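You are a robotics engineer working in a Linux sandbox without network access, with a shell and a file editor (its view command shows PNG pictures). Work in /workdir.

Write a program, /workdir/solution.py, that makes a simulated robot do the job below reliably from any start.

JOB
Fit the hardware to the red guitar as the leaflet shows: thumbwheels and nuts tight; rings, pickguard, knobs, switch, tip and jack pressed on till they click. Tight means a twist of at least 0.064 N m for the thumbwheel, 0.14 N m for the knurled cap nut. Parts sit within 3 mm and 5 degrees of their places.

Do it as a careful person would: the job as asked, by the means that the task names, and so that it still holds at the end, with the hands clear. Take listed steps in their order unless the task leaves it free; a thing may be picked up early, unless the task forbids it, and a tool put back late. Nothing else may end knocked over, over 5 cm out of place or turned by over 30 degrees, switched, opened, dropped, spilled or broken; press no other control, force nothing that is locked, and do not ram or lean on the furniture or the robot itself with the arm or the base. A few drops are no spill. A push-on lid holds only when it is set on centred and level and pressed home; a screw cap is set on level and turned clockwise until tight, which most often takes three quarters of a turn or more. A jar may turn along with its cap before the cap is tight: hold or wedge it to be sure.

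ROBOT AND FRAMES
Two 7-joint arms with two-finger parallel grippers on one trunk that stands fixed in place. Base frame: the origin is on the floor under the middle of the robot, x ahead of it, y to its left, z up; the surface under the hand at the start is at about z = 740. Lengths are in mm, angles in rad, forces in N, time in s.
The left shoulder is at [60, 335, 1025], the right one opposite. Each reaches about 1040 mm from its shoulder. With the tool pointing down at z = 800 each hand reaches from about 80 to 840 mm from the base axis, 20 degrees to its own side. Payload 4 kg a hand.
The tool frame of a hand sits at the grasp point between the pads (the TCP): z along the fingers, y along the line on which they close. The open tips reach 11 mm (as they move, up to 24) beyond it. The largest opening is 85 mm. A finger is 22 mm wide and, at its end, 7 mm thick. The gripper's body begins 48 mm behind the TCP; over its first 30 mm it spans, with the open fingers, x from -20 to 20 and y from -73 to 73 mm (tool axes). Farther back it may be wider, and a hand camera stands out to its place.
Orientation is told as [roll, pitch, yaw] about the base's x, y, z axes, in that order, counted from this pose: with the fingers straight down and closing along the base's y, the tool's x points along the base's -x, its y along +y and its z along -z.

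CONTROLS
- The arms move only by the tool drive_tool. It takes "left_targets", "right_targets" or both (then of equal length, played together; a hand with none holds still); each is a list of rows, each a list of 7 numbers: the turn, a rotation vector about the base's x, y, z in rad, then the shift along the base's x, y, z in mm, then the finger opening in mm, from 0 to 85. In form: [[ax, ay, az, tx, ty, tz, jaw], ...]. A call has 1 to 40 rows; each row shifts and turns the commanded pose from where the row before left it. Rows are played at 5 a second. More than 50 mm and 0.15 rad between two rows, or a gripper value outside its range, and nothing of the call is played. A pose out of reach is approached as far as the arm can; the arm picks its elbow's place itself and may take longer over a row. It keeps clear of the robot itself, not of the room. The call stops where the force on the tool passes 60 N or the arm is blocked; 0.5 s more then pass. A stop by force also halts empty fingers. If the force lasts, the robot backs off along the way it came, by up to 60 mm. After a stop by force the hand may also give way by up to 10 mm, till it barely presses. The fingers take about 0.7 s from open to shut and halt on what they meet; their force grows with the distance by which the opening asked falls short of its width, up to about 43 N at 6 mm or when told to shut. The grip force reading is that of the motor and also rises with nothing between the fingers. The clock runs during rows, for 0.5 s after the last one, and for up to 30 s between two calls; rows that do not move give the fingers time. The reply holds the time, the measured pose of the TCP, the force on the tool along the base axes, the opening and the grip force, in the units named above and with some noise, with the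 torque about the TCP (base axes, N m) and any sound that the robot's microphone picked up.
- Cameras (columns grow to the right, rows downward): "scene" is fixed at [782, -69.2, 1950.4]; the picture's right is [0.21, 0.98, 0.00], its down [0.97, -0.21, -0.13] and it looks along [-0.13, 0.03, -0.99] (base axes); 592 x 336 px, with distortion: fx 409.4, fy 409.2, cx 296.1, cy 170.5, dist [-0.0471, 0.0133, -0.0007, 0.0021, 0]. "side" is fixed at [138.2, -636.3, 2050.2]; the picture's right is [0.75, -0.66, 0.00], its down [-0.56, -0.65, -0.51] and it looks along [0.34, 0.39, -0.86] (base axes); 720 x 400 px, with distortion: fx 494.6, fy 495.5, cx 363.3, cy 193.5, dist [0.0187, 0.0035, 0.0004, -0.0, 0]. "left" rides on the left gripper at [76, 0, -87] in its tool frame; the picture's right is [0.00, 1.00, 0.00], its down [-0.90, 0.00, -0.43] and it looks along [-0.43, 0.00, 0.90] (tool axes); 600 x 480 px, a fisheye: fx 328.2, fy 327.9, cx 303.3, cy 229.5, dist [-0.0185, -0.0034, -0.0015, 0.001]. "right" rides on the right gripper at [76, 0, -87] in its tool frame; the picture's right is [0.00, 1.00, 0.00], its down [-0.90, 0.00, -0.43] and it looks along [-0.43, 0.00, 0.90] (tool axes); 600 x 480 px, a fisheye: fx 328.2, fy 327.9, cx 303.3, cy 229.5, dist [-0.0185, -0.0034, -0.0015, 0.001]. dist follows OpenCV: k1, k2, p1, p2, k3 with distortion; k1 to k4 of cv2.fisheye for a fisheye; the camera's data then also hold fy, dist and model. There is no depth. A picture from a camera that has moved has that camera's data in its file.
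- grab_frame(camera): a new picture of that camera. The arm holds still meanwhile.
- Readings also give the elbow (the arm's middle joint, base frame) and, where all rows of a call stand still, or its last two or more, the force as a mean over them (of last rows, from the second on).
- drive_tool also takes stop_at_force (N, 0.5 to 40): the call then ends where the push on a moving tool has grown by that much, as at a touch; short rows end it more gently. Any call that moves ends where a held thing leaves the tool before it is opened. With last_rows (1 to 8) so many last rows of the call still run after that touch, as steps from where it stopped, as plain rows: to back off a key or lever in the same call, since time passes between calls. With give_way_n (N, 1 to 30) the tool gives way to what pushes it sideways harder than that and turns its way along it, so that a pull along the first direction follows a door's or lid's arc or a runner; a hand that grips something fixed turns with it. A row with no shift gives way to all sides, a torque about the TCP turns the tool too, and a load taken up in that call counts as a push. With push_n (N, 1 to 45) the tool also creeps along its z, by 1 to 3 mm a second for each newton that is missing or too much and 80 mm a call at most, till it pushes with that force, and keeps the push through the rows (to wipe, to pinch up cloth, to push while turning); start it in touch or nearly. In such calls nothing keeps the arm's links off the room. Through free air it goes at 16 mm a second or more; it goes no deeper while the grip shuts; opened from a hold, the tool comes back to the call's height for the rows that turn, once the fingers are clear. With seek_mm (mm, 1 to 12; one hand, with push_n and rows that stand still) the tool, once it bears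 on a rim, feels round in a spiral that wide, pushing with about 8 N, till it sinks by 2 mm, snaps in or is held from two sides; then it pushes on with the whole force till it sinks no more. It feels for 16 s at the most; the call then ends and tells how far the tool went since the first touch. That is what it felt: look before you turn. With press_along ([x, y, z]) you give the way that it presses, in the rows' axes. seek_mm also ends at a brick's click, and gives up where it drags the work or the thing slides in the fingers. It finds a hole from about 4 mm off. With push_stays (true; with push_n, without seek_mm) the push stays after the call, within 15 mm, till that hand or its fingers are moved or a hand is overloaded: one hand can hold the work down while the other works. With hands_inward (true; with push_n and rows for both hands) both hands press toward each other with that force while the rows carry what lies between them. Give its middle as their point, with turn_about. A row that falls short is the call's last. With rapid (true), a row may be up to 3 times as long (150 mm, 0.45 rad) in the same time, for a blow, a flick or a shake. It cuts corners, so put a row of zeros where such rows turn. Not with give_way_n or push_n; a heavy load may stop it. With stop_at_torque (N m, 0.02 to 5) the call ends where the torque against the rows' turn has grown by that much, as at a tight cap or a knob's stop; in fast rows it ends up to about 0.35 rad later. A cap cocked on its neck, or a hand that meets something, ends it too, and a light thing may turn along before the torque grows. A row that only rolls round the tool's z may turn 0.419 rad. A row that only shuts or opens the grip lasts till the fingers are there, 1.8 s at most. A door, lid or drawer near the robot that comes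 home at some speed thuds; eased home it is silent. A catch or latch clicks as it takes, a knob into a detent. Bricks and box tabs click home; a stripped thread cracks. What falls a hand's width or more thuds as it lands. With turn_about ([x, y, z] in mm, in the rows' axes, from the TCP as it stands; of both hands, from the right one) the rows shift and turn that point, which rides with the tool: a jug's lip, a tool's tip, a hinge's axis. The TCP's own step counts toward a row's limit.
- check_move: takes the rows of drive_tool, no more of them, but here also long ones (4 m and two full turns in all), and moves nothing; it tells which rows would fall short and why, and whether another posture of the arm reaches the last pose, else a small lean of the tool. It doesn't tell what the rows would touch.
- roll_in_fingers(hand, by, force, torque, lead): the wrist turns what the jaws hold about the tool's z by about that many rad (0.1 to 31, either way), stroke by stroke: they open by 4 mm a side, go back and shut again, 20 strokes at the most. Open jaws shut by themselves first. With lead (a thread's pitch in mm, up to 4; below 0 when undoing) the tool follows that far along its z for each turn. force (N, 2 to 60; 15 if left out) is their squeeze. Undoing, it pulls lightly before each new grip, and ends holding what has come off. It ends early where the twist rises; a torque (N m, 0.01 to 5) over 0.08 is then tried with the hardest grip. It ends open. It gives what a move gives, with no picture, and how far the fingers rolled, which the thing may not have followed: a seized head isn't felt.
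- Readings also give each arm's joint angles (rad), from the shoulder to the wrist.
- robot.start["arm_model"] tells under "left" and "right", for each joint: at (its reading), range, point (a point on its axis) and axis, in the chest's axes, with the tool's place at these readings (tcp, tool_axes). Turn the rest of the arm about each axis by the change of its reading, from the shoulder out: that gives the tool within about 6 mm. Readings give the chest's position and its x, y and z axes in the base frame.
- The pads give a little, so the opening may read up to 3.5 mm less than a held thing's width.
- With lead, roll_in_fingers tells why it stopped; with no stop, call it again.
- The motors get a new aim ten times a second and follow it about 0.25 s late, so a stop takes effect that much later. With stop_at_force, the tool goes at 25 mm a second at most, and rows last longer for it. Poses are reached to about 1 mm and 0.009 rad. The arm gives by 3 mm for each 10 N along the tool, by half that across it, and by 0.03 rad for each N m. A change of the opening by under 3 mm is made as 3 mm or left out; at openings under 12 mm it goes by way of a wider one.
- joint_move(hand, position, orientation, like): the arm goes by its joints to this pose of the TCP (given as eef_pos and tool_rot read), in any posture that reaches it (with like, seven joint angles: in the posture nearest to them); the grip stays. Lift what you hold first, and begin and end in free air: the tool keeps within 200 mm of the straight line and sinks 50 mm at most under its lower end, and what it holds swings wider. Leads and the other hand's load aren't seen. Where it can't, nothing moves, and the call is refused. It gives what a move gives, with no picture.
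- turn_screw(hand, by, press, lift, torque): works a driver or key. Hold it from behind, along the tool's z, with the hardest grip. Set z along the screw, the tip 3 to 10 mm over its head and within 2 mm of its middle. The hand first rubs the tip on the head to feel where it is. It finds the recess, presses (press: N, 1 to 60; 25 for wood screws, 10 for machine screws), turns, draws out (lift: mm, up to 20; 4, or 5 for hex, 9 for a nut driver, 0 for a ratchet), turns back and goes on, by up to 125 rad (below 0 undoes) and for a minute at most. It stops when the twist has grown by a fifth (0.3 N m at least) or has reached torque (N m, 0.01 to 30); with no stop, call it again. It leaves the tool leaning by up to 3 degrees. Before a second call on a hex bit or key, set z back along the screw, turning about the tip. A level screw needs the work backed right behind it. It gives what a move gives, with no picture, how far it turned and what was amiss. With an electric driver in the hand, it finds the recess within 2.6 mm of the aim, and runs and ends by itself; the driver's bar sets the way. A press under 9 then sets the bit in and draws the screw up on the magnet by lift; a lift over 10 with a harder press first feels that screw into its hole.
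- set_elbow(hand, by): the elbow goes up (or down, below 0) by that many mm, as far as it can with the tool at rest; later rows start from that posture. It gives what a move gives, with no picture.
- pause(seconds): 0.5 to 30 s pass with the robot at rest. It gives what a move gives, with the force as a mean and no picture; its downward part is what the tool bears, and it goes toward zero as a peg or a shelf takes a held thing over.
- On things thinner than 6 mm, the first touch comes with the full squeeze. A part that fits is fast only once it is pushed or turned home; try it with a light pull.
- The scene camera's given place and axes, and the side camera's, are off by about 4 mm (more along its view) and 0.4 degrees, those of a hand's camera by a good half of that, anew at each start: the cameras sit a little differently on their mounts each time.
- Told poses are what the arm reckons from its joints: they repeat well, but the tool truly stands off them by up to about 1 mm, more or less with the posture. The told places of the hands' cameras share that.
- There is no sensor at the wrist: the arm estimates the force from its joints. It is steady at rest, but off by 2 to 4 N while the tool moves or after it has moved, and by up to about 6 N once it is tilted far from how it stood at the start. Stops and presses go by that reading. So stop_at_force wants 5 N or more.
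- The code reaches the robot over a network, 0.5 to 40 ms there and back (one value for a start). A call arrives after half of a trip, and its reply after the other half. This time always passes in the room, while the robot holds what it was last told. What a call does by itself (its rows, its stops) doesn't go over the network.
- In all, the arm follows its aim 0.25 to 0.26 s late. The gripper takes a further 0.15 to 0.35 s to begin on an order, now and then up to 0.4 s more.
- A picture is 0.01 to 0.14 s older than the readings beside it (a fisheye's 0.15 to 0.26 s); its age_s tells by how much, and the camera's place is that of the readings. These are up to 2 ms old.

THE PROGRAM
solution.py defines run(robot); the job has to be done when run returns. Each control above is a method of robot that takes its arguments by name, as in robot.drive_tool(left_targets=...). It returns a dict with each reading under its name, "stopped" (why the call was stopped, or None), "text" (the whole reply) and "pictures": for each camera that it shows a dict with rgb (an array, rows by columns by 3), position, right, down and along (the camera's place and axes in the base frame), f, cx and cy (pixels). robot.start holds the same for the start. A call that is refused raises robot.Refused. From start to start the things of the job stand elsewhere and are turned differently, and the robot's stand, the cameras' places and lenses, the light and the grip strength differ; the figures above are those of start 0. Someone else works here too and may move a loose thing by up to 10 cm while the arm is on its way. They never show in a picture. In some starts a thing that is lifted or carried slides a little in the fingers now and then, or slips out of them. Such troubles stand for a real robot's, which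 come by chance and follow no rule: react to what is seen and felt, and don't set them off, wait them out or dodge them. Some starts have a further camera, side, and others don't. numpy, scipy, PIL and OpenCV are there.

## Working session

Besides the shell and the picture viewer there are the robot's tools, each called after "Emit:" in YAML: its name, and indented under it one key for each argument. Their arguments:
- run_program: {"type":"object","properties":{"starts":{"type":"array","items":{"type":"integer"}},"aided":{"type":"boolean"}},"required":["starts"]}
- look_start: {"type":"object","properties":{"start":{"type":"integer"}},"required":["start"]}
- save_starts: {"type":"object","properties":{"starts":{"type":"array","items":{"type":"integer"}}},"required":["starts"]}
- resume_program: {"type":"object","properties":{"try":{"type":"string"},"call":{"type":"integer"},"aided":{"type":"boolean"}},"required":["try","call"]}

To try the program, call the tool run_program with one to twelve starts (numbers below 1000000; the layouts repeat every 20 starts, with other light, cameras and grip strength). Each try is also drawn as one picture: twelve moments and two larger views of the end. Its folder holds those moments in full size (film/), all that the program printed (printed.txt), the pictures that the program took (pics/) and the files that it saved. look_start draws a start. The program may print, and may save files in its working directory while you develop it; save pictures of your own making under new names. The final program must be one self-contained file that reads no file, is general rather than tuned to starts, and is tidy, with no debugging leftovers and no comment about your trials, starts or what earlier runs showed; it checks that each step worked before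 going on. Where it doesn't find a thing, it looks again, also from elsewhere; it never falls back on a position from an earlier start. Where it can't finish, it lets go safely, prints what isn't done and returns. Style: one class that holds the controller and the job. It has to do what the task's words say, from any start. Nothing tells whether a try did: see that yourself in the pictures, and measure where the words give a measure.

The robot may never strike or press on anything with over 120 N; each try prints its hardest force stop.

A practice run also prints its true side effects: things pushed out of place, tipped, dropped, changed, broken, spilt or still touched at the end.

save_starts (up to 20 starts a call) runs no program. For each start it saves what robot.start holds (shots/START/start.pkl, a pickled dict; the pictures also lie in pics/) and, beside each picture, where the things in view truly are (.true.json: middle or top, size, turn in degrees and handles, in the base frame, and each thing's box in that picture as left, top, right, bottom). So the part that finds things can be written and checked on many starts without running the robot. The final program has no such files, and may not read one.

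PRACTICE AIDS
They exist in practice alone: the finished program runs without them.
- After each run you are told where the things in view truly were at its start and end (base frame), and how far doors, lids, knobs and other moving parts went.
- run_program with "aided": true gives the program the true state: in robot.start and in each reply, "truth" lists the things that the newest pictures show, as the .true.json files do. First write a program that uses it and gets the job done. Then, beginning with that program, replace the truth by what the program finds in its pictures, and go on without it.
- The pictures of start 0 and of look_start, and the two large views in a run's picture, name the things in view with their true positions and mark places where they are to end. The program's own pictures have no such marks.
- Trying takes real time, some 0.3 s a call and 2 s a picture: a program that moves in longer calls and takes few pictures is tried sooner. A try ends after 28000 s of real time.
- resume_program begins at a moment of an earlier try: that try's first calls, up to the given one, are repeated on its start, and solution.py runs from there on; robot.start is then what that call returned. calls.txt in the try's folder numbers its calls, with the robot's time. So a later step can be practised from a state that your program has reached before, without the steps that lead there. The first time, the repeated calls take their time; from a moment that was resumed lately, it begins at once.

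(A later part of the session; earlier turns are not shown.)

```bash
cd /workdir && sed -n 1030,1560p solution.py
```

```text
            view.tints.put(inside[suit(paint, tints) < own + 0.3], KNOWN)
    return view


def shadow(cells, name, pose, margin=0):
    """The cells that a part covers."""
    mask = fill(np.zeros(cells.shape, np.uint8), cells, hull_of(carry(pose, SHAPES[name].skin)), 1)
    size = 2 * round(margin / cells.step) + 1
    return cv2.dilate(mask, np.ones((size, size))) > 0


def find_parts(names, free, site, lost=False):
    """Explains what lies on the free cells as parts: for each thing, its likeliest readings, the surest first.

    A lost part may be faint or partly hidden."""
    least, beyond = (FAINT, 0.7 * SHAPES[min(names)].radius) if lost else (0.12, 0)
    cells, thing = site.cells, PAINTS.index("thing")
    base = np.minimum(cv2.blur(cv2.dilate(site.tops, np.ones((5, 5))), (5, 5)), site.tops + BOARD)
    charts = [np.nan_to_num(chart(site.views, cells, base + rise, PAINTS, ground=site.ground)) for rise in (6, 16)]
    evidence = [0.6 * (c[thing] * free) + 0.6 * (c * free) - 0.5 for c in charts]
    taken = (np.maximum(charts[0][thing], charts[1][thing]) > 0.5) & free
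    waiting, things = blobs(opened(taken, 2), 100 / cells.step ** 2), []
    while waiting:
        blob = waiting.pop()
        tries = guesses(blob, names, evidence, cells, base, beyond)
        tries = [guess for guess in tries[:16] if guess.gain > max(0.55 * tries[0].gain, 25)]
        readings = surest_first(examine(guess.name, pose, site)
                                for guess in tries for pose in rests(SHAPES[guess.name], guess.pose, site))
        if readings and readings[0].sure > least:
            things.append(polished(readings, site) if lost else readings)
            covered = shadow(cells, things[-1][0].name, things[-1][0].pose, 2)
            for layer in evidence:
                layer[:, covered] = -0.3
            if (blob & covered).any():
                waiting += blobs(opened(blob & ~covered, 4), 130 / cells.step ** 2)
    return things


# The arms

GIVE = 0.3  # mm for each newton of push
SWIVEL = 0.72  # how far the upper arm is turned to hold the elbow outward
PARKED = [-1.3, 0.23, -SWIVEL, 1.82, 0.16, 1.16, 2.17]


def shoulder(hand):
    return np.array([60.0, 335.0 * SIDE[hand], 1025.0])


def lean_and_spin(pose):
    """A tool's orientation as a lean from pointing down and a spin about its own axis."""
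    lean = least_turn(-UP, pose[:3, 2])
    return lean, yaw_of(turn(-lean) @ pose[:3, :3] @ POINTING_DOWN)


def posture(hand, poses):
    """The shoulder's distance from the wrist, the wrist's bend and its twist that tool poses call for."""
    side, upper, fore = SIDE[hand], 421.0, 314.0
    wrist = poses[..., :3, 3] - 309.5 * poses[..., :3, 2] - shoulder(hand)
    x, y, z = np.moveaxis(wrist, -1, 0)
    far = np.linalg.norm(wrist, axis=-1)
    bend = np.arccos(np.clip((far ** 2 - upper ** 2 - fore ** 2) / (2 * upper * fore), -1, 1))
    aside = fore * np.sin(bend) * np.sin(SWIVEL)
    out = np.sqrt(np.maximum(x * x + y * y - aside ** 2, 1))
    polar = np.arctan2(out, z) - np.arctan2(fore * np.sin(bend) * np.cos(SWIVEL), upper + fore * np.cos(bend))
    heading = np.arctan2(y, x) + side * np.arctan2(aside, out)
    elbow = upper * np.stack([np.sin(polar) * np.cos(heading), np.sin(polar) * np.sin(heading), np.cos(polar)], -1)
    x, y, z = np.moveaxis(np.einsum("...i,...ij->...j", unit(wrist - elbow), poses[..., :3, :3]), -1, 0)
    return far, np.arccos(z), (-side * np.arctan2(y, -x)) % (2 * PI)


def strain(hand, poses, rise=0.0):
    """How awkward tool poses are for an arm, also when they are raised by rise; infinite where it can't take them."""
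    worst = 0.0
    for z in {0.0, rise}:
        far, bend, twist = posture(hand, poses + frame((0, 0, z)) - np.eye(4))
        loads = np.abs([(far - 510) / (212 if z else 208), (bend - 1.12) / 0.8, (twist - PI) / (PI - 0.35)])
        worst = np.maximum(worst, np.where(loads.max(0) < 1, 0.4 * np.sum(loads ** 6, 0), np.inf))
    return worst


def way_between(hand, start, end, twist, step):
    """Poses from start to end that spin the tool whichever way its wrist, now at twist, allows."""
    (lean, spin), (last_lean, last_spin) = lean_and_spin(start), lean_and_spin(end)

    def poses(count, by):
        return np.array([frame(start[:3, 3] + t * (end[:3, 3] - start[:3, 3]),
                               turn(lean + t * (last_lean - lean)) @ turn((0, 0, spin + t * by)) @ POINTING_DOWN)
                         for t in np.linspace(0, 1, count + 1)])

    by, far = wrap(last_spin - spin), length(end[:3, 3] - start[:3, 3])
    twists = np.unwrap(posture(hand, poses(8, by))[2])
    reached = twist + twists[-1] - twists[0]
    if abs(reached - PI) > PI + 0.1 and np.hypot(*(end - start)[:2, 3]) + 200 * abs(by) > 25:
        by += np.sign(PI - reached) * 2 * PI * SIDE[hand]
    way = poses(16, by)
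    turned = 16 * max(length(turn_of(b @ inverse(a))) for a, b in zip(way, way[1:]))
    return poses(int(np.ceil(max(far / step, turned / 0.14, 1))), by)


# Planning. A scene holds cells over the table with the heights of all that stands on them.

def scene_of(cells, heights, near=2, wide=6):
    """A scene with its heights widened by the margins that the fingers and the rest of a hand keep."""
    def widened(by):
        return cv2.dilate(np.maximum(heights, TABLE), round_patch(2 * round(by / cells.step) + 1))
    return SimpleNamespace(cells=cells, heights=heights, near=widened(near), wide=widened(wide))


def cramped(scene):
    return scene_of(scene.cells, scene.heights, 0, 4)


def stamp(heights, cells, solids, pose):
    """Raises the heights to the tops of some solids; one that slopes is taken slice by slice."""
    for solid in solids:
        corners = carry(pose, solid.corners)
        for z in np.unique(np.r_[np.arange(corners[:, 2].min(), corners[:, 2].max(), 3), corners[:, 2].max()]):
            outline = hull_of(corners[corners[:, 2] > z - 3])
            low = np.maximum((outline.min(0) - cells.low) // cells.step, 0).astype(int)
            window = heights[low[0]:low[0] + 100, low[1]:low[1] + 100]
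            local = SimpleNamespace(low=cells.low + low * cells.step, step=cells.step)
            if window.size:
                np.maximum(window, fill(np.full(window.shape, -np.inf, np.float32), local, outline, z), out=window)


@lru_cache
def hand_points(opening, closed):
    """Points on the pads, all along their way from an opening to a narrower one, and on the rest of the hand."""
    rim = np.array([(x, -z) for side in (1, -1) for x, z in (
        (2 * side, 0), (6 * side, 0), (9.5 * side, 1.5), (11 * side, 5), (11 * side, 12), (11 * side, 22))])
    fingers = [(x, side * y, z + fingertip(max(2 * y - 13, closed)))
               for y in np.linspace(closed / 2 + 1, opening / 2 + 6.5, 4) for side in (1, -1) for x, z in rim]
    fingers += [(x, side * (opening / 2 + out), fingertip(opening) - back)
                for x in (-8, 0, 8) for side in (1, -1) for out, back in ((10, 6), (14, 14), (15, 25))]
    body = linkage(opening)[2:]
    body = [s for s in body if s.high > 8] + [
        prism(oblong(44, 84), -100, -64), prism(circle(90, corners=12), -310, -104),
        prism(oblong(26, 40, -43), -125, -84), prism(oblong(34, 30, 82), -118, -84),
        prism(oblong(40, 96, 62), -175, -130)]
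    return np.array(fingers), np.vstack([np.vstack([s.corners, edge_points(s, 22)[:, :3]]) for s in body])


def placed(poses, points):
    return points @ np.swapaxes(poses[..., :3, :3], -1, -2) + poses[..., None, :3, 3]


def room(scene, poses, points, wide=False):
    """How far points that ride with some poses stay above the scene."""
    points = placed(poses, points)
    return (points[..., 2] - look_up(scene.wide if wide else scene.near, scene.cells, points)).min(-1)


def hand_room(scene, poses, opening, closed, wide=False):
    fingers, body = hand_points(round(opening), round(closed))
    return np.minimum(room(scene, poses, fingers, wide), room(scene, poses, body, True) - 5)


def orientations(yaws, pitches, rolls=(0.0,)):
    return np.array([level(0, 0, 0, yaw) @ frame(axes=turn((roll, 0, 0))) @ tool((0, 0, 0), 0, pitch)
                     for yaw in yaws for pitch in pitches for roll in rolls])


def moved_to(poses, places):
    poses = np.broadcast_to(poses, np.broadcast_shapes(poses.shape, (*places.shape[:-1], 4, 4))).copy()
    poses[..., :3, 3] = places
    return poses


def all_round(count):
    return np.arange(count) * 2 * PI / count


def squeezed(hold, pose, hand_pose):
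    """A part's pose in the tool frame once the pads have turned it to their faces and brought it to the middle."""
    held = inverse(hand_pose) @ pose
    if hold.across is None:
        swing = least_turn(held[:3, 2], unit(held[:3, 2] * (1, 0, 1)))
    else:
        swing = least_turn(held[:3, hold.across], np.array([0, np.sign(held[1, hold.across]), 0]))
    middle = carry(held, hold.middle)
    return frame(middle * (1, 0, 1), turn(swing)) @ frame(-middle) @ held


def closing_yaws(hold, pose):
    """The yaws at which a hand closes squarely on a part."""
    if hold.across is None and tilt_of(pose) % (PI - 0.3) < 0.3:
        return all_round(36)
    line = pose[:3, hold.across] if hold.across is not None else np.cross(UP, pose[:3, 2])
    return np.arctan2(line[1], line[0]) + np.array([PI / 2, -PI / 2])


def seatings(hand, name, held, seat, scene):
    """Hand poses that bring a held part to its seat, and what each costs."""
    repeats, width = KINDS[name].repeats, KINDS[name].grips[0].width
    turns = np.arange(0, 2 * PI - 0.01, repeats or PI / 18)
    poses = np.array([seat @ level(0, 0, 0, yaw) @ inverse(held) for yaw in turns])
    raised = poses + frame((0, 0, 4)) - np.eye(4)
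    blocked = np.where(hand_room(scene, raised, width + 7, width) < 0, np.inf, 0)
    return poses, strain(hand, poses, 50) + blocked + 0.3 * (hand_room(scene, raised, width + 7, width, True) < 0)


def plan_fitting(hand, name, pose, seat, scene):
    """The best grasp with which a hand takes an upright part straight to its seat, or None.

    Without a pose, it only tells whether the hand can reach the seat."""
    hold, plans = KINDS[name].grips[0], []
    for pitch in (0,) if FITS[name].torque else (0, -0.2, 0.2):
        rise = KINDS[name].tips + 6 * abs(np.sin(pitch)) + 5 * (1 - np.cos(pitch))
        lowest = np.r_[hold.middle[:2], rise]
        for yaw in closing_yaws(hold, np.eye(4))[:1 if hold.across is None else 2]:
            inward = tool(lowest, yaw, pitch) @ frame((0, 0, -fingertip(hold.width)))
            cost = seatings(hand, name, inverse(inward), seat, scene)[1].min() + 4 * abs(pitch)
            if pose is None:
                plans.append(SimpleNamespace(cost=cost))
                continue
            turns = all_round(36) if hold.across is None else [0.0]
            poses = np.array([pose @ level(0, 0, 0, by) @ inward for by in turns])
            for spare in (14, 8):
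                opening = min(hold.width + spare, 85)
                costs = (cost + strain(hand, poses, 70) + 0.1 * (14 - spare)
                         + tightness(scene, poses, opening, hold.width))
                plans.append(SimpleNamespace(cost=costs.min(), hand=hand, hold=hold, opening=opening, width=hold.width,
                                             grasp=inverse(pose) @ poses[costs.argmin()]))
    return min((plan for plan in plans if np.isfinite(plan.cost)), key=lambda plan: plan.cost, default=None)


def tightness(scene, poses, opening, closed):
    """What it costs that a grasp comes close to other things; infinite if it would touch them."""
    return (np.where(hand_room(scene, poses, opening, closed) < 0.7, np.inf, 0)
            + 0.5 * (hand_room(scene, poses, opening, closed, True) < 0.7))


def slant_cost(pose):
    """What it costs that a hand doesn't point straight down."""
    slant = PI - tilt_of(pose)
    return 0.5 * slant ** 2 + 4 * max(slant - 1.1, 0)


def grasps(hand, hold, pose, scene, askew):
    """Hand poses that could take a part as it lies, with their openings and costs, the best of each orientation."""
    yaws = closing_yaws(hold, pose)
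    if len(yaws) == 2:
        yaws = (yaws[:, None] + ((0, -0.2, 0.2, -0.4, 0.4) if askew else (0,))).ravel()
    else:
        yaws = yaws[::2]
    slope = 0 if hold.across is None else min(abs(np.arcsin(np.clip(pose[2, hold.across], -1, 1))), 0.5)
    rolls = {0, *((slope, -slope) if slope > 0.05 else ()), *((0.17, -0.17) if askew else ())}
    turned = orientations(yaws, np.radians(np.arange(-60, 51, 7.5)), sorted(rolls))
    line = turned[:, :3, 1] @ pose[:3, 2 if hold.across is None else hold.across]
    off = np.abs(np.arcsin(line)) if hold.across is None else np.arccos(np.minimum(np.abs(line), 1))
    tip, middle = fingertip(hold.width), carry(pose, hold.middle)
    bites = np.array([(x, 0, tip - z) for x in (0, -3, 3, -6, 6, -9, 9) for z in np.arange(-3, 12, 1.5)])
    for axes, skew in zip(turned, off):
        poses = moved_to(axes, middle - bites @ axes[:3, :3].T)
        if skew > 0.5 or np.isinf(strain(hand, poses[5], 70)):
            continue
        x, _, z = np.moveaxis(bites[:, None] + (carry(pose, hold.patch) - middle) @ axes[:3, :3], -1, 0)
        corner = np.stack([np.abs(x) - 6, z - tip + 5])
        depth = 5 - np.linalg.norm(np.maximum(corner, 0), axis=0) - np.minimum(corner.max(0), 0)
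        cover = np.clip((depth - 0.5) / 2.5, 0, 1).mean(1)
        clear = placed(inverse(pose) @ poses, hand_points(round(hold.width), round(hold.width))[0]) @ hold.keep[:3]
        keep = (cover > (0.18 if askew else 0.3)) & (clear.min(1) > hold.keep[3])
        if keep.any():
            costs = (2.5 * (1 - cover) + 0.03 * np.abs(bites[:, 0]) + 3 * skew + slant_cost(axes)
                     + strain(hand, poses[5], 70))
            yield poses[keep], costs[keep], hold.width + 30 * np.tan(skew)


def plan_moves(hand, name, pose, scene, lean, askew):
    """Grasps, the best first, with which a hand can take a part and set it down on a flat top at some tilt."""
    shape, plans = SHAPES[name], []
    for rank, hold in enumerate(KINDS[name].grips):
        for poses, costs, width in grasps(hand, hold, pose, scene, askew):
            held = np.array([squeezed(hold, pose, p) for p in poses[:1]])[0]
            rest = laid_down(name, held, lean)
            if rest is None:
                continue
            helds = moved_to(held, held[:3, 3] - (poses[:, :3, 3] - poses[0, :3, 3]) @ poses[0, :3, :3])
            puts = rest @ np.linalg.inv(helds)
            fingers, body = hand_points(round(hold.width + 8), round(hold.width))
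            drops = np.maximum(1.2 - placed(puts, fingers)[..., 2].min(1), 0)
            if placed(puts[0], body)[:, 2].min() < 8:
                continue
            costs = costs + np.where(drops > 4, np.inf, 0.3 * drops) + 0.4 * rank + slant_cost(puts[0])
            for spare in (14, 8):
                opening = min(width + spare, 85)
                total = costs + 0.1 * (14 - spare) + tightness(scene, poses, opening, hold.width)
                best = total.argmin()
                if np.isfinite(total[best]):
                    plans.append(SimpleNamespace(
                        cost=total[best], hand=hand, hold=hold, opening=opening, width=width,
                        grasp=inverse(pose) @ poses[best], held=helds[best], rest=shifted(rest, drops[best] * UP)))
    return sorted(plans, key=lambda plan: plan.cost)


def laid_down(name, held, lean):
    """How a held part rests at a tilt on a flat top at the origin, or None if the grip doesn't suit that."""
    shape, line = SHAPES[name], held[1, :3]
    axis = np.cross(UP, shape.long) if lean == ON_END else line
    choices = [frame(axes=turn(side * lean * axis)) for side in (1, -1)]
    rest = min(choices, key=lambda choice: (choice @ inverse(held))[2, 2])
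    if lean == ON_END and (rest @ inverse(held))[2, 3] < 25:
        return None
    on_its_end = KINDS[name].repeats and lean < PI and abs(line @ shape.long) < 0.9
    if lean not in (0, ON_END) and (abs(line[2]) > 0.1 or on_its_end):
        return None
    return shifted(rest, -np.r_[carry(toppled(name, rest), shape.middle)[:2], carry(rest, shape.skin)[:, 2].min()])


def toppled(name, pose):
    """Where a part comes to lie that is let go of in a pose: one that stands on end falls onto its underside."""
    if ON_END not in KINDS[name].leans or abs(pose[2, :3] @ SHAPES[name].long) < 0.7:
        return pose
    foot = min(carry(pose, SHAPES[name].skin), key=lambda point: point[2])
    fallen = frame(foot, turn(least_turn(pose[:3, 2], UP))) @ frame(-foot) @ pose
    return shifted(fallen, (foot[2] - fallen[2, 3]) * UP)


def spots(hand, name, hold, held, rest, scene, near, helper):
    """Free, flat places, the best first, where a hand can set a part down within easy reach of a helper hand."""
    cells, width = scene.cells, hold.width
    places = np.dstack([cells.places, scene.heights])[5::10, 5::10].reshape(-1, 3)
    places = places[np.isin(places[:, 2], (TABLE, TABLE + BOARD, TABLE + BODY))]
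    away = np.linalg.norm(places[:, :2] - shoulder(helper)[:2], axis=1)
    places, away = places[(away > 330) & (away < 715)], away[(away > 330) & (away < 715)]
    inland = cells.step * cv2.distanceTransform((scene.heights > 0).astype(np.uint8), cv2.DIST_L2, 3)
    lying = toppled(name, rest)
    rim = along_outline(hull_of(np.vstack([carry(pose, SHAPES[name].skin) for pose in (rest, lying)])), 5)[0]
    turns = np.array([level(0, 0, 0, yaw) for yaw in all_round(24)])
    frames = moved_to(turns, places[:, None]).reshape(-1, 4, 4)
    costs = np.repeat(0.002 * np.linalg.norm(places - near, axis=1) + 0.5 * ((away - 520) / 190) ** 4
                      + 0.5 * (places[:, 2] == TABLE + BODY)
                      + np.maximum(1 - look_up(inland, cells, places) / 130, 0), len(turns))
    costs += strain(hand, frames @ rest @ inverse(held), 70)
    for margin, cost in ((-6, np.inf), (0, np.inf), (6, np.inf), (12, np.inf), (20, 0.3), (28, 0.2), (38, 0.1)):
        frames, costs = frames[np.isfinite(costs)], costs[np.isfinite(costs)]
        points = placed(frames, np.pad(rim + margin * unit(rim), ((0, 0), (0, 1))))
        costs += np.where((look_up(scene.heights, cells, points) != points[..., 2]).any(1), cost, 0)
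    order = np.argsort(costs)[:1500]
    poses, costs = frames[order] @ rest, costs[order]
    costs += tightness(scene, poses @ inverse(held), width + 10 if lying is rest else 85, width)
    return [poses[i] for i in np.argsort(costs) if np.isfinite(costs[i])]


def best_fitting(name, pose, seat, scene):
    """The best plan of either hand to fit a part as it lies, or None."""
    if tilt_of(pose) > 0.01:
        return None
    plans = [plan_fitting(hand, name, pose, seat, scene) for hand in SIDE]
    return min(filter(None, plans), key=lambda plan: plan.cost - 0.001 * SIDE[plan.hand] * pose[1, 3], default=None)


def plan_staging(name, pose, seat, scene, skip):
    """A grasp and a place that bring a part closer to being fitted: upright if may be, else less overturned.

    So many of the best grasps as skip says are passed over."""
    def useful_spot(plan, helpers):
        for helper in helpers + [plan.hand] * (plan.hand not in helpers):
            for spot in spots(plan.hand, name, plan.hold, plan.held, plan.rest, scene, pose[:3, 3], helper)[:60:6]:
                if helper not in helpers or leads_on(helper, name, toppled(name, spot), seat, scene):
                    return spot
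        return None

    fitters = [(plan.cost, hand) for hand in SIDE if (plan := plan_fitting(hand, name, None, seat, scene))]
    leans = [lean for lean in KINDS[name].leans if lean < tilt_of(pose) + 0.45]
    manners = ((False, scene), (True, scene), (True, cramped(scene)))
    hands = sorted(SIDE, key=lambda hand: -SIDE[hand] * pose[1, 3])
    for lean, (askew, around), hand in product(leans, manners, hands):
        helpers = [helper for _, helper in sorted((cost + 1.5 * (other != hand), other) for cost, other in fitters)]
        plans = plan_moves(hand, name, pose, around, lean, askew)
        for number in range(min(len(plans), 4)):
            plan = plans[(skip + number) % len(plans)]
            plan.spot = useful_spot(plan, helpers if lean in (0, ON_END) else [hand])
            if plan.spot is not None:
                return plan
    return None


def leads_on(hand, name, pose, seat, scene):
    """Whether a hand could go on with a part that lies so."""
    tilt = tilt_of(pose)
    if tilt < 0.01:
        return bool(plan_fitting(hand, name, pose, seat, scene))
    return any(plan_moves(hand, name, pose, scene, lean, False) for lean in KINDS[name].leans if lean < tilt - 0.45)


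def drag_shifts(name, pose, scene):
    """Shifts along which nothing stands in a part's way and it can't fall far, the roomiest at the end first."""
    skin, middle = carry(pose, SHAPES[name].skin), carry(pose, SHAPES[name].middle)
    shifts = np.array([turn(angle * UP)[0] * far for far in (12, 25, 45, 70, 100) for angle in all_round(24)])
    ways, low = shifts[:, None] * np.linspace(0, 1, 21)[:, None], skin[:, 2].min()
    firm = cv2.erode(np.maximum(scene.heights, TABLE), round_patch(3))
    buried = look_up(firm, scene.cells, skin + ways[:, :, None]) > skin[:, 2] + 2
    borne = look_up(scene.heights, scene.cells, middle + ways).min(1) > low - 14
    free = borne & ~(buried & ~buried[:, :1]).any((1, 2))
    rim = along_outline(hull_of(skin), 4)[0] - middle[:2]
    around = middle + np.pad(np.vstack([rim + margin * unit(rim) for margin in (0, 5, 10, 16)]), ((0, 0), (0, 1)))
    crowding = np.clip(look_up(scene.heights, scene.cells, around + shifts[:, None]) - low - 2, 0, 12).mean(1)
    return shifts[free][np.argsort((crowding + 0.004 * np.linalg.norm(shifts, axis=1))[free])]


def plan_drag(name, pose, scene):
    """A hand, its pose with the shut fingertips on a part's top, and a shift that drags the part into the open."""
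    tops, middle = from_above(SHAPES[name], pose, 1.5)[0], carry(pose, SHAPES[name].middle)
    top = tops[np.argmax(tops[:, 2] - 0.1 * np.linalg.norm(tops - middle, axis=1))]
    tops = tops[(np.linalg.norm(tops - top, axis=1) < 6) & (tops[:, 2] > top[2] - 1)]
    tops = np.vstack([top, tops[::len(tops) // 6 + 1]])
    turned = orientations(all_round(24), (0, -0.25, 0.25, -0.5, 0.5))
    lowest = fingertip(0) * turned[:, :3, 2] - 6 * np.sign(turned[:, 2:3, 0].round(2)) * turned[:, :3, 0]
    poses = moved_to(turned, tops[:, None] - lowest).reshape(-1, 4, 4)
    awkward = poses[:, 2, 2] + np.repeat(0.1 * np.linalg.norm(tops - top, axis=1), len(turned))
    around = cramped(scene)
    for shift in drag_shifts(name, pose, scene)[:24]:
        way = moved_to(poses, poses[:, :3, 3] + shift * np.linspace(0, 1, 6)[:, None, None])
        cost = awkward + tightness(around, way, 0, 0).max(0)
        costs = {hand: cost + strain(hand, way, 70).max(0) for hand in SIDE}
        hand = min(costs, key=lambda hand: costs[hand].min())
        if np.isfinite(costs[hand].min()):
            return hand, poses[costs[hand].argmin()], shift
    return None


def within_reach(hand, poses):
    far, bend, _ = posture(hand, poses)
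    return bool(np.all((far > 280) & (far < 728) & (bend < 2.0)))


def plan_route(hand, start, goal, twist, scene, points):
    """The corners of a low way between two poses on which some points that ride with the hand pass over all things."""
    routes = []
    for limit in (np.inf, 700, 620, 540, 460, 380):
        first, second = (shifted(pose, (min(limit - pose[0, 3], 0), 0, 0)) for pose in (start, goal))
        legs = (start, first), (first, second), (second, goal)
        poses = np.vstack([way_between(hand, *leg, twist, 20) for leg in legs])
        lowest = placed(poses, points)[..., 2].min(1)
        height = (poses[:, 2, 3] + np.maximum(15 - room(scene, poses, points, True), TABLE + BODY + 12 - lowest)).max()
        poses[:, 2, 3] = np.maximum(poses[:, 2, 3], height)
        detour = length(first - start) + length(second - goal)
        corners = [shifted(pose, max(height - pose[2, 3], 0) * UP) for pose in (start, first, second, goal)]
        routes.append((height + 0.2 * detour + 300 * (not within_reach(hand, poses)), corners))
        if routes[-1][0] < TABLE + 130:
            break
    return min(routes, key=lambda route: route[0])[1]


def plan_view(hand, point, heading, distance, mount, scene):
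    """What it costs a hand's camera to see a point from about a heading and a distance, and the pose for that."""
    wanted = np.array([0.55 * np.cos(heading), 0.55 * np.sin(heading), 0.835])
    turned = orientations(all_round(24), (-0.5, -0.25, 0, 0.25, 0.5))
    poses, costs = [], []
    for angle in (0.0, 0.22, 0.45):
        back = turned[:, :3, :3] @ (np.sin(angle), 0, -np.cos(angle))
        line = point + back[:, None] * np.arange(20, 121, 20)[:, None]
        hidden = (line[..., 2] < look_up(scene.wide, scene.cells, line)).any(1)
        for further in (0, 25, 60, 110):
            poses.append(moved_to(turned, point + (distance + further) * back - turned[:, :3, :3] @ mount[:3, 3]))
            costs.append(3 * np.linalg.norm(back - wanted, axis=1) + 0.015 * further + 2 * hidden
                         + 0.6 * abs(angle - 0.3) + turned[:, 2, 2] + strain(hand, poses[-1], 30))
    poses, costs = np.vstack(poses), np.concatenate(costs)
    for batch in np.array_split(np.argsort(costs), 24):
        free = np.isfinite(costs[batch]) & (hand_room(scene, poses[batch], 85, 85, True) > 14)
        if free.any():
            return costs[batch[free.argmax()]], poses[batch[free.argmax()]]
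    return np.inf, None


class GuitarJob:
    """Drives one hand at a time, keeps a map of the table, and fits the parts in the leaflet's order.

    A step that goes wrong raises RuntimeError; the part is then looked for and taken anew."""

    def __init__(self, robot):
        self.robot, self.state = robot, robot.start
        self.hand, self.aim, self.jaw = None, None, 85.0
        self.mounts = {}
        self.guitar = self.cells = self.table = self.clutter = self.free = None
        self.loose, self.fitted, self.shunned = [], [], []
        self.load = self.last_seen = None
        self.clicked, self.misses = False, 0

    # The job

    def run(self):
        try:
            self.survey()
            for number, step in enumerate(STEPS, 1):
                self.install(step)
                print(f"{number} of {len(STEPS)}: the {step.name} is fitted")
        except (RuntimeError, LookupError, self.robot.Refused) as trouble:
            print(f"Not done ({trouble}):", ", ".join(step.name for step in STEPS[len(self.fitted):]))
        self.finish()

    def install(self, step):
        """Fits one part; where it lies badly for that, it is first set down in a better way or dragged free."""
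        troubles, stuck, self.shunned = 0, False, []
        for _ in range(28):
            try:
                if self.load:
                    self.put_aside()
                thing = self.locate(step.name)
                task = thing.name, thing.pose, self.seat(step), self.scene(thing)
                if self.misses > 1:
                    self.drag(thing)
                elif (self.on_guitar(thing) or not stuck) and (plan := best_fitting(*task)):
                    return self.fit_part(step, thing, plan)
                elif plan := plan_staging(*task, troubles):
                    self.take_hold(thing, plan)
                    self.lift(False)
                    self.set_down(plan.spot)
                else:
                    self.drag(thing)
                stuck = False
            except (RuntimeError, self.robot.Refused) as trouble:
                print(f"The {step.name}: {trouble}")
                troubles += 1
                stuck = troubles % 3 == 0
        raise RuntimeError(f"the {step.name} could not be fitted")

    def fit_part(self, step, thing, plan):
        """Takes a part to its seat and makes it fast; one that holds fast on its seat already stays there."""
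        self.take_hold(thing, plan)
        self.clicked = not self.lift(length((thing.pose - self.seat(step))[:2, 3]) < 3)
        if not self.clicked:
            self.put_on(step)
        self.confirm(step, self.pose() @ self.load.held, self.fasten(step))

    def finish(self):
        """Sets down what is still held and takes the hand away."""
        try:
            if self.load:
```

```bash
cd /workdir && sed -n 1560,2140p solution.py | head -c 29000
```

```text
            if self.load:
                self.put_aside()
            self.park()
        except (RuntimeError, self.robot.Refused) as trouble:
            print(f"The hand could not be cleared: {trouble}")

    # The map

    def ground(self, things=()):
        """The heights of the table, the boards and the guitar, and of some shapes with their poses."""
        def outline(points):
            return carry(self.guitar, np.pad(points, ((0, 0), (0, 1))))

        ground = fill(self.table.copy(), self.cells, outline(GUITAR_OUTLINE), TABLE + BODY)
        for hollow in (*CAVITIES.values(), NECK_POCKET):
            fill(ground, self.cells, outline(hollow), TABLE + BODY - HOLLOW)
        stamp(ground, self.cells, POSTS + PEGS, self.guitar)
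        for shape, pose in things:
            stamp(ground, self.cells, shape.solids, pose)
        return ground

    def scene(self, but=None):
        clutter = np.where(self.clutter > 0, self.clutter, -np.inf)
        return scene_of(self.cells, np.maximum(self.ground(self.things(but)), clutter))

    def things(self, but=None):
        """The shapes and poses of the known parts."""
        things = [(SHAPES[part.name], self.guitar @ part.pose) for part in self.fitted if part is not but]
        return things + [(SHAPES[thing.name], thing.pose) for thing in self.loose if thing is not but]

    def site(self, views, name, but=None):
        """What it takes to make out a named part in some views."""
        things = self.things(but)
        known = things + [(fixture, self.guitar) for fixture in FIXTURES]
        return SimpleNamespace(
            views=[explained(view, known, name) for view in views], cells=self.cells,
            ground=np.maximum(self.ground(things[:len(self.fitted)]), TABLE),
            tops=np.maximum(self.ground(things), TABLE), others=things + [(wall, self.guitar) for wall in WALLS])

    def enter(self, name, pose):
        """Puts a part that the hand has let go of on the map, as the one to go on with."""
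        self.loose.append(SimpleNamespace(name=name, pose=settled(name, pose), sure=1.0, rivals=[], first=True))

    def on_guitar(self, thing):
        place = carry(inverse(self.guitar), middle_of(thing))
        return cv2.pointPolygonTest(GUITAR_OUTLINE.astype(np.float32), tuple(place[:2]), False) > 0

    def unfitted(self):
        return {step.name for step in STEPS[len(self.fitted):]}

    def guitar_shape(self):
        """A model of the guitar with what has been fitted to it."""
        bare = guitar_model([part.name for part in self.fitted])
        return above(joined([(bare, np.eye(4))] + [(SHAPES[part.name], part.pose) for part in self.fitted]), -0.2)

    def carrier(self, step):
        return next((part for part in self.fitted if part.name == step.on), None)

    def seat(self, step):
        return self.guitar @ (self.carrier(step).pose @ step.seat if step.on else step.seat)

    # Looking

    def look(self):
        """A calibrated view from the working hand, which is at rest."""
        view = make_view(self.robot.grab_frame(camera=self.hand)["pictures"][self.hand])
        view.tool = self.aim = self.pose()
        place_view(view, view.tool @ self.mounts[self.hand] if self.hand in self.mounts else view.told)
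        gripper_shade(view, view.tool, self.width())
        read_tints(view)
        return view

    def look_at(self, point, heading, distance):
        """A view of a point, from the nearer hand unless the other has a much better one."""
        hands = sorted(SIDE, key=lambda hand: length((point - shoulder(hand))[:2]) - 120 * (hand == self.hand))
        scene = self.scene()
        plans = [plan_view(hand, point, heading, distance, self.mounts[hand], scene) for hand in hands]
        other = int(plans[1][0] < plans[0][0] - 1.5)
        if plans[other][1] is None:
            raise RuntimeError("it is out of the cameras' reach")
        self.use(hands[other])
        self.travel(plans[other][1])
        return self.look()

    def survey(self):
        """Looks over the table, calibrates both hand cameras, and maps the guitar, the boards and the parts."""
        for hand in ("left", "right"):
            self.use(hand)
        self.park()
        shape, views = guitar_model(), []
        for x, y in ((450, -40), (600, -40), (450, 100), (450, -180)):
            self.move(tool((x, y, 980)))
            guitar, share = find_guitar([self.look()], shape)
            if share > 0.45:
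                break
        else:
            raise RuntimeError("the guitar was not found")
        for hand in ("right", "left"):
            self.use(hand)
            views += self.sweep(guitar[:2, 3])
        self.guitar, _ = find_guitar(views, shape)
        self.cells = grid(self.guitar[:2, 3] - (300, 740), self.guitar[:2, 3] + (460, 740), 2)
        self.table, self.clutter, self.free = find_ground(views, self.cells, self.guitar)
        self.discover(views, self.ground() <= TABLE + BOARD)

    def sweep(self, middle):
        """Views of the working hand's half of the table; the finger pads in them calibrate its camera."""
        side, views = SIDE[self.hand], []
        poses = [tool((x, 40 * side, 980)) for x in (450, 600)]
        poses += [tool((middle[0] + x, middle[1] + y * side, 930), 0, 0.25 * (x > 0))
                  for x, y in ((0, 330), (-130, 330), (-130, 500), (0, 500), (130, 500), (130, 330))]
        for pose in poses:
            self.move(pose)
            views.append(self.look())
        self.move(poses[2])
        told = inverse(views[0].tool) @ views[0].told
        mount, share = camera_mount(views[2:], told, self.width())
        self.mounts[self.hand] = mount if share > 0.5 else told
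        for view in views:
            place_view(view, view.tool @ self.mounts[self.hand])
            gripper_shade(view, view.tool, self.width())
            read_tints(view)
        return views

    def discover(self, views, where, sought=None):
        """Adds the parts that some views show on some cells to the map.

        Faint things and those on the guitar count only as the kind that is sought, and that kind comes first."""
        site = self.site(views, sought)
        found = find_parts(self.unfitted(), self.free & where, site)
        if sought:
            found += find_parts({sought}, self.free & where, site, lost=True)
        for thing, *rivals in found:
            known = any(length(middle_of(other) - middle_of(thing)) < 8 for other in self.loose)
            if not known and (thing.name == sought or not self.on_guitar(thing)):
                thing.rivals, thing.first = rivals[:3], thing.name == sought
                self.loose.append(thing)
                self.clutter[shadow(self.cells, thing.name, thing.pose, 10) & self.free] = 0

    def search_near(self, name, heading):
        """Looks for a part around the place where it was last seen."""
        middle, self.last_seen = self.last_seen, None
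        views = [self.look_at(middle, heading + by, 260) for by in all_round(3)]
        self.discover(views, np.linalg.norm(self.cells.places - middle[:2], axis=2) < 170, name)

    def search_table(self, name, heading, afresh):
        """Looks for a part all over the table, and perhaps maps all loose parts anew."""
        places = ((0, 100), (-130, 300), (-130, 480), (20, 480), (170, 480), (170, 300), (20, 300))
        points = [self.guitar[:3, 3] + (x, side * y, -BODY) for side in (-1, 1) for x, y in places]
        views = [self.look_at(point, heading + number, 280) for number, point in enumerate(points)]
        if afresh:
            self.loose = []
        self.discover(views, True, name)

    def locate(self, name):
        """A loose part of a kind, seen from close by; a missing one is looked for from ever new sides."""
        def may_be(thing):
            return (any(reading.name == name and reading.sure > 0.6 * thing.sure for reading in [thing] + thing.rivals)
                    and (number == 5 or all(length(middle_of(thing) - place) > 20 for place in self.shunned)))

        for number in range(6):
            if self.last_seen is not None and number % 3 < 2:
                self.search_near(name, 1.0 * number)
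            elif number:
                self.search_table(name, 2.0 * number, number > 3)
            while doubted := list(filter(may_be, self.loose)):
                thing = max(doubted, key=lambda thing: (thing.name == name, thing.first, thing.sure))
                try:
                    thing = self.inspect(thing)
                except RuntimeError as trouble:
                    raise self.shun(thing, str(trouble))
                if thing and thing.name == name:
                    self.loose = [other for other in self.loose if other is thing or not self.on_guitar(other)]
                    return thing
        raise LookupError(f"no {name} is to be seen")

    def inspect(self, thing):
        """Looks at a loose thing from two sides and corrects the map; returns what lies there, if anything."""
        middle, radius = middle_of(thing), SHAPES[thing.name].radius
        outward = middle - shoulder("left" if middle[1] > 0 else "right")
        side = thing.pose[:3, 2] if abs(thing.pose[2, 2]) < 0.7 else np.cross(outward, UP)
        views = [self.look_at(middle, np.arctan2(side[1], side[0]) + by, 125 + 0.8 * radius) for by in (0, PI)]
        self.loose = [other for other in self.loose if other is not thing]
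        site = self.site(views, thing.name)
        readings = [examine(guess.name, guess.pose, site) for guess in [thing] + thing.rivals]
        readings += [examine(thing.name, pose, site) for pose in variants(thing, site)]
        if max(reading.sure for reading in readings) < 0.3:
            near = np.linalg.norm(self.cells.places - middle[:2], axis=2) < radius + 25
            readings += sum(find_parts(self.unfitted(), near, site), [])
            readings += [examine(thing.name, pose, site) for pose in every_way(thing.name, middle, site)]
            readings = polished(readings, site)
        readings = [reading for reading in readings
                    if reading.name == thing.name or reading.sure > 0.13 and not self.on_guitar(reading)]
        best = max(readings, key=lambda reading: reading.sure)
        if best.sure < np.clip(0.3 * thing.sure, FAINT, 0.13):
            self.last_seen = middle if thing.sure > 0.12 else None
            return None
        best = max((reading for reading in readings if reading.name == best.name),
                   key=lambda reading: reading.sure * bore_odds(reading.name, reading.pose, views))
        if best.name == TWO_FACED and best.pose[:3, 2] @ (thing.pose[:3, 2] if thing.name == TWO_FACED else UP) < 0:
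            best.pose = turned_over(best.name, best.pose)
        best.pose, best.rivals, best.first = settled(best.name, best.pose), [], thing.first
        self.loose = [other for other in self.loose if other.sure > best.sure or not holds(best, middle_of(other))]
        self.loose.append(best)
        return best

    def sight_guitar(self, view, others):
        """Corrects the guitar's pose from a close view; tells whether the view shows it there."""
        shape, flat = self.guitar_shape(), level(*self.guitar[:2, 3], TABLE + BODY, yaw_of(self.guitar))
        pose, share = fit(shape, flat, [view], (0.0015, 0.0015, 0.01, 2, 2, 0.3), (5, 3, 2, 2), others)
        if share < 0.3:
            starts = [shifted(flat, (x, y, 0)) for x in (-6, 0, 6) for y in (-6, 0, 6)]
            pose, share = max((fit(shape, start, [view], (0.0015, 0.0015, 0.04, 6, 6, 0.3), (10, 6, 4, 3, 2, 2), others)
                               for start in starts), key=lambda result: result[1])
        if share > 0.25:
            self.guitar = pose
        return share > 0.25

    def sight_load(self, view):
        """Corrects the held part's pose in the hand; tells how far it lies from where it was gripped.

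        A fit from farther off counts only if it lies elsewhere in the picture and is clearly the better one."""
        load, shape = self.load, SHAPES[self.load.name]
        gripped, ends = view.tool @ load.gripped, np.vstack([(0, 0, 0), shape.middle])
        spin = 0.001 if load.hold.across is None else 0.03
        fits = [fit(shape, view.tool @ load.held, [view], (0.03, 0.03, spin, 1, 1, 0.5), (5, 4, 3, 2, 2),
                    expected=gripped)]
        shown = project(view, carry(fits[0][0], ends))
        for x, z in ((-6, -5), (-3, -2), (0, 4), (0, 8), (3, 2), (6, 5)):
            pose, share = fit(shape, view.tool @ frame((x, 0, z)) @ load.gripped, [view], (0.1, 0.1, spin, 2, 2, 2))
            if farthest(project(view, carry(pose, ends)), shown) > 4 and share > 1.05 * fits[0][1]:
                fits.append((pose, share / 1.2))
        pose, share = max(fits, key=lambda result: result[1] * np.prod(
            np.add(likeness(shape, result[0], [view]), (0.1, 0.2))))
        load.held = inverse(view.tool) @ pose
        return farthest(carry(pose, ends), carry(gripped, ends)), share

    # Handling

    def hover(self, pose, opening):
        """Takes the open hand over a pose, as close as there is room, and gives the view from there."""
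        over = shifted(pose, 40 * UP)
        self.travel(shifted(over, max(8 - hand_room(self.scene(), over, 85, 85, True), 0) * UP))
        view = self.look()
        self.grip(opening)
        return view

    def doubt(self, thing, why):
        """The trouble that a part could not be taken: what lies there is to be looked at anew."""
        self.misses += 1
        thing.sure, self.last_seen = 0.4 * thing.sure, middle_of(thing)
        return RuntimeError(why)

    def shun(self, thing, why):
        """The trouble that a part could not be got at: if it was faint, it is sought elsewhere first."""
        if thing.sure < 0.14:
            self.shunned.append(middle_of(thing))
        return self.doubt(thing, why)

    def take_hold(self, thing, plan):
        """Checks from above that a part still lies there, and grips it."""
        shape, hold = SHAPES[thing.name], plan.hold
        self.use(plan.hand)
        site = self.site([self.hover(thing.pose @ plan.grasp, plan.opening)], thing.name, thing)
        if examine(thing.name, thing.pose, site).sure < min(0.05, 0.2 * thing.sure):
            raise self.doubt(thing, "it is no longer where it was seen")
        pose, _ = fit(shape, thing.pose, site.views, (0.002, 0.002, 0.03, 1.5, 1.5, 0.1), (5, 4, 3, 2, 2),
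                      close_to(shape, thing.pose, site.others))
        grasp = pose @ plan.grasp
        way_in = unit(UP - grasp[2, 1] * grasp[:3, 1])
        self.move(shifted(grasp, 36 * way_in))
        self.move(grasp, step=5, stop_at_force=9)
        if length(self.pose()[:3, 3] - grasp[:3, 3]) > 2.5:
            self.move(shifted(grasp, 36 * way_in), step=10)
            raise self.doubt(thing, "the fingers met something on their way to it")
        self.grip(0)
        if not hold.width - 4.5 < self.width() < plan.width + 2.5:
            self.grip(plan.opening)
            raise self.doubt(thing, "the fingers did not close on it")
        held = squeezed(hold, pose, self.pose()) if self.width() < hold.width + 2.5 else inverse(self.pose()) @ pose
        self.load = SimpleNamespace(name=thing.name, hold=hold, held=held, gripped=held, width=self.width())
        self.loose = [other for other in self.loose if other is not thing]

    def lift(self, seated):
        """Lifts the gripped part with a light pull; tells whether it came. Only a seated one may hold fast."""
        start = self.aim
        self.move(shifted(start, 10 * UP), step=2.5, settle=0, stop_at_force=10)
        came = not self.state["stopped"]
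        if not came:
            self.move(start, step=2.5)
        if not came and not seated:
            self.enter(self.load.name, self.pose() @ self.load.held)
            self.let_go(8)
            raise self.doubt(self.loose[-1], "it is caught on something")
        self.misses = 0
        return came

    def drag(self, thing):
        """Slides a part that can't be gripped where it lies into the open, with the fingertips on its top."""
        self.misses = 0
        plan = plan_drag(thing.name, thing.pose, self.scene(thing))
        if not plan:
            raise self.shun(thing, "the hands can't get at it")
        hand, pose, shift = plan
        self.use(hand)
        self.hover(pose, 0)
        self.move(shifted(pose, 20 * UP), step=10, settle=0, stop_at_force=9)
        self.move(shifted(pose, -11 * UP), step=2, settle=0, stop_at_force=6)
        touched = self.state["stopped"] and self.aim[2, 3] < pose[2, 3] + 12
        if touched:
            self.move(shifted(self.aim, shift), step=4, push_n=6, press_along=[0, 0, -1])
            thing.pose = shifted(thing.pose, shift)
        self.ease()
        self.move(shifted(self.aim, 30 * UP), step=10, settle=0)
        if not touched:
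            raise self.shun(thing, "the fingertips did not find it")

    def set_down(self, pose):
        """Lowers the held part to a pose on a flat top and lets go of it."""
        self.travel(shifted(pose @ inverse(self.load.held), 18 * UP))
        self.sight_load(self.look())
        self.move(shifted(self.aim, -21 * UP), step=2, settle=0, stop_at_force=6)
        name, pose = self.load.name, self.pose() @ self.load.held
        lying = toppled(name, pose)
        self.let_go(10 if lying is pose else 85)
        self.enter(name, lying)

    def put_aside(self):
        """Sets the held part down on the nearest free place."""
        load, scene = self.load, self.scene()
        for lean in KINDS[load.name].leans:
            rest = laid_down(load.name, load.held, lean)
            if rest is None:
                continue
            if places := spots(self.hand, load.name, load.hold, load.held, rest, scene, self.aim[:3, 3], self.hand):
                return self.set_down(places[0])
        raise RuntimeError("there is no place to set it down")

    def let_go(self, spare):
        """Takes the push off, opens the fingers a little and draws them up."""
        width, self.load = self.width(), None
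        self.ease()
        self.grip(width + spare)
        self.aim = self.pose()
        self.move(shifted(self.aim, 30 * UP), step=10, settle=0)

    def over(self, step, height):
        """The hand pose near its present one that holds the part at a height above its seat."""
        load, seat = self.load, self.seat(step)
        repeats = KINDS[load.name].repeats
        yaw = yaw_of(inverse(seat) @ self.aim @ load.held)
        return seat @ level(0, 0, height, round(yaw / repeats) * repeats if repeats else yaw) @ inverse(load.held)

    def height(self, step):
        return (inverse(self.seat(step)) @ self.pose() @ self.load.held)[2, 3]

    def put_on(self, step):
        """Brings the held part over its seat, lines it up by sight and lowers it till it rests there."""
        fits = FITS[step.name]
        caught = fits.rest + min(0.55 * (fits.entry - fits.rest), 2) if fits.click is None else fits.entry - 2.5
        poses, costs = seatings(self.hand, step.name, self.load.held, self.seat(step), self.scene())
        self.travel(shifted(poses[costs.argmin()], (fits.entry + 10) * UP))
        for _ in range(3):
            for height in (fits.entry + 4, fits.entry + 2):
                self.line_up(step)
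                self.move(self.over(step, height), step=10)
            self.move(self.over(step, fits.rest - 5), step=2, settle=0, stop_at_force=7)
            self.bear_down()
            if self.height(step) > caught:
                self.push(10, seek_mm=3)
                self.bear_down()
            upside_down = step.name == TWO_FACED and self.height(step) < 0.4 * fits.rest
            if self.height(step) < caught and not upside_down:
                return
            self.ease()
            self.move(self.over(step, fits.entry + 8), step=5)
            if upside_down:
                self.load.held = self.load.gripped = turned_over(step.name, self.load.held)
                raise RuntimeError("its thread does not take this way up")
        raise RuntimeError("it does not go onto its seat")

    def line_up(self, step):
        """Sights the held part and what it goes onto in one picture."""
        view = self.look()
        slid, share = self.sight_load(view)
        if slid > 2 or share < 0.2 or abs(self.width() - self.load.width) > 2:
            raise RuntimeError("it has slid in the fingers")
        others = [(SHAPES[step.name], view.tool @ self.load.held)]
        if not self.sight_guitar(view, others):
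            self.move(shifted(self.aim, 160 * UP))
            guitar, share = find_guitar([self.look()], self.guitar_shape())
            self.guitar = guitar if share > 0.35 else self.guitar
            raise RuntimeError("the guitar is no longer where it was seen")
        if step.on:
            part = self.carrier(step)
            shape = above(SHAPES[part.name], -part.pose[2, 3] - 0.2)
            pose, share = fit(shape, self.guitar @ part.pose, [view], (0.001, 0.001, 0.004, 0.5, 0.5, 0.05), (3, 2, 2),
                              others + close_to(shape, self.guitar @ part.pose, self.things(part)))
            if share > 0.25:
                part.pose = inverse(self.guitar) @ pose

    def fasten(self, step):
        """Makes the held part fast on its seat and lets go of it; tells whether it was felt or heard to be."""
        fits = FITS[step.name]
        if fits.torque:
            return self.screw_down(step)
        if fits.click is not None:
            return self.press_home(step)
        self.let_go(7)
        return True

    def screw_down(self, step):
        """Turns the part down its thread till it has twice stood well over the twist that makes it tight."""
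        fits, seat = FITS[step.name], self.seat(step)
        rise = self.pose()[2, 3] - seat[2, 3] - self.height(step)
        to_go, stops = min(self.height(step), fits.rest), 0
        self.ease()
        self.load = None
        for _ in range(8):
            self.hear(self.robot.roll_in_fingers(hand=self.hand, by=min(25.0, 2 * PI * max(to_go, 0) / PITCH + 6),
                                                 force=15, torque=fits.torque, lead=PITCH))
            self.aim, self.jaw = self.pose(), self.width()
            to_go -= PITCH * float(self.state.get("fingers rolled", 0)) / (2 * PI)
            stopped = self.state["stopped"] or ""
            stops += ("twist" in stopped or "too hard" in stopped) and to_go < 1
            if stops == 2 or to_go < -4 or "nothing" in stopped:
                break
            self.move(tool(seat[:3, 3] + (rise + max(to_go, 0)) * UP, lean_and_spin(self.aim)[1]), step=5)
        self.move(shifted(self.aim, 30 * UP), step=10, settle=0)
        return stops == 2

    def press_home(self, step):
        """Presses harder and harder till the part clicks: in the grip, and failing that with the fingertips."""
        for force in (14, 20, 26, 32):
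            if not self.clicked:
                self.push(force)
        self.let_go(7)
        if not self.clicked:
            opening, seat = FITS[step.name].click, self.seat(step)
            top = seat[2, 3] + SHAPES[step.name].skin[:, 2].max() + fingertip(opening)
            self.move(frame((*self.aim[:2, 3], top + 12), self.aim[:3, :3]), step=10)
            self.grip(opening)
            self.move(shifted(self.aim, -40 * UP), step=2, settle=0, stop_at_force=7)
            for force in (20, 30, 40):
                if not self.clicked:
                    self.push(force)
            self.ease()
            self.move(shifted(self.aim, 30 * UP), step=10, settle=0)
        return self.clicked

    def confirm(self, step, released, fast):
        """Checks in pictures that a part sits on its seat, and enters it on the map."""
        repeats, yaw = KINDS[step.name].repeats, yaw_of(inverse(self.seat(step)) @ released)
        turned = level(0, 0, 0, round(yaw / repeats) * repeats if repeats else 0)
        self.grip(85)
        views = []
        for heading in (None, PI / 2, -PI / 2) if fast else ():
            views.append(self.look() if heading is None else self.look_at(self.seat(step)[:3, 3], heading, 150))
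            self.sight_guitar(views[-1], [(SHAPES[step.name], self.seat(step))])
            seat = self.seat(step) @ turned
            shape = above(SHAPES[step.name], self.guitar[2, 3] - seat[2, 3] - 0.2)
            pose, share = fit(shape, seat, views, (0.02, 0.02, 0.02 if repeats else 0.001, 1, 1, 1), (6, 4, 3, 2, 2),
                              close_to(shape, seat, self.things()))
            if share > 0.25 and length(pose[:3, 3] - seat[:3, 3]) < 2.2 and tilt_of(pose) < 0.07:
                self.loose = [thing for thing in self.loose if not self.on_guitar(thing)]
                self.fitted.append(SimpleNamespace(name=step.name, pose=inverse(self.guitar) @ seat))
                return
        self.enter(step.name, released)
        raise RuntimeError("it does not sit on its seat" if fast else "it did not come fast")

    # Moving

    def pose(self):
        turned = Rotation.from_euler("xyz", self.state[f"{self.hand}_tool_rot"]).as_matrix()
        return frame(self.state[f"{self.hand}_eef_pos"], turned @ POINTING_DOWN)

    def width(self):
        return float(np.clip(self.state[f"{self.hand}_grip_width"], 0, 85.3))

    def joints(self):
        return np.array(self.state[f"{self.hand}_joint angles"])

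    def twist(self):
        return PI - self.joints()[6]

    def hear(self, reply):
        self.state = reply
        self.clicked |= any(sound in str(reply.get("heard")) for sound in ("snap", "click"))

    def twisted(self):
        """Whether the elbow has left the side on which the plans count on it."""
        return abs(wrap(self.joints()[2] + SWIVEL)) > 1.5 or self.joints()[1] < -0.3

    def use(self, hand):
        """Makes a hand the working one; the other waits at its side."""
        if self.hand and (hand != self.hand or self.twisted()):
            self.park()
        if hand != self.hand:
            self.hand, self.jaw = hand, 85.0
            self.aim = self.pose()

    def park(self, straight=False):
        """Takes the working hand to its side, and its arm into a plain posture."""
        place, yaw = [330, 560 * SIDE[self.hand], 1000], 1.5 * SIDE[self.hand]
        if straight or self.cells is None:
            self.move(tool(place, yaw))
        else:
            self.travel(tool(place, yaw))
        if np.abs(self.joints() - PARKED)[1:3].max() > 0.4 and self.aim[2, 3] > 940:
            with suppress(self.robot.Refused):
                self.hear(self.robot.joint_move(hand=self.hand, position=place, orientation=[0, 0, yaw], like=PARKED))
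            self.aim = self.pose()

    def move(self, pose, jaw=None, step=48, settle=2, **options):
        """Takes the working hand straight to a pose and lets it settle there for some rows."""
        self.jaw = float(np.clip(self.jaw if jaw is None else jaw, 0, 85))
        poses = [*way_between(self.hand, self.aim, pose, self.twist(), step), *[pose] * settle]
        rows = [[*map(float, turn_of(b @ inverse(a))), *map(float, (b - a)[:3, 3]), self.jaw]
                for a, b in zip(poses, poses[1:])]
        for first in range(0, len(rows), 40):
            self.hear(self.robot.drive_tool(**{f"{self.hand}_targets": rows[first:first + 40]}, **options))
            if self.state["stopped"]:
                break
        astray = length((self.pose() - pose)[:3, 3]) + 50 * length(turn_of(self.pose() @ inverse(pose)))
        self.aim = self.pose() if self.state["stopped"] or "push_n" in options or astray > 4 else pose
        if self.load and (self.width() < 1.5 or "left the tool" in (self.state["stopped"] or "")):
            self.load, self.last_seen = None, np.r_[self.aim[:2, 3], TABLE + BOARD]
            raise RuntimeError("it slipped out of the fingers")
        if self.state["stopped"] and not options:
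            raise RuntimeError(f"the arm {self.state['stopped']}")

    def grip(self, opening):
        self.move(self.aim, opening, settle=3)

    def push(self, force, **options):
        self.move(self.aim, settle=6, push_n=force, press_along=[0, 0, -1], **options)

    def bear_down(self):
        """Pushes lightly till the hand sinks no further."""
        for _ in range(4):
            height = self.pose()[2, 3]
            self.push(6)
            if height - self.pose()[2, 3] < 2.5:
                return

    def ease(self):
        """Draws the commanded pose back by as much as the arm gives under its push."""
        push = self.state[f"{self.hand}_contact_force"][2]
        if push > 2:
            self.move(shifted(self.aim, GIVE * push * UP), settle=1)
            self.aim = self.pose()

    def travel(self, goal):
        """Takes the working hand to a pose over all that is in the way; an empty hand arrives wide open."""
        width = round(sel
```

```bash
cd /workdir && tail -n 32 solution.py
```

```text
                return

    def ease(self):
        """Draws the commanded pose back by as much as the arm gives under its push."""
        push = self.state[f"{self.hand}_contact_force"][2]
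        if push > 2:
            self.move(shifted(self.aim, GIVE * push * UP), settle=1)
            self.aim = self.pose()

    def travel(self, goal):
        """Takes the working hand to a pose over all that is in the way; an empty hand arrives wide open."""
        width = round(self.width())
        points = np.vstack(hand_points(width, width) + (carry(self.load.held, SHAPES[self.load.name].skin),)
                           if self.load else hand_points(85, 0))
        corners = plan_route(self.hand, self.aim, goal, self.twist(), self.scene(), points)
        step = 28 if self.load else 48
        for number, corner in enumerate(corners):
            if length(corner - self.aim) > 0.01 and length(corner - goal) > 0.01:
                self.move(corner, step=step, settle=0)
            if number == 0 and not self.load and self.jaw < 85:
                self.move(self.aim, 85, settle=0)
        for _ in range(3):
            self.move(goal, step=step)
            if self.aim is goal:
                return
        self.move(shifted(self.aim, (1000 - self.aim[2, 3]) * UP), step=step)
        self.park(straight=True)
        raise RuntimeError("the arm does not get there")


def run(robot):
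    GuitarJob(robot).run()
```

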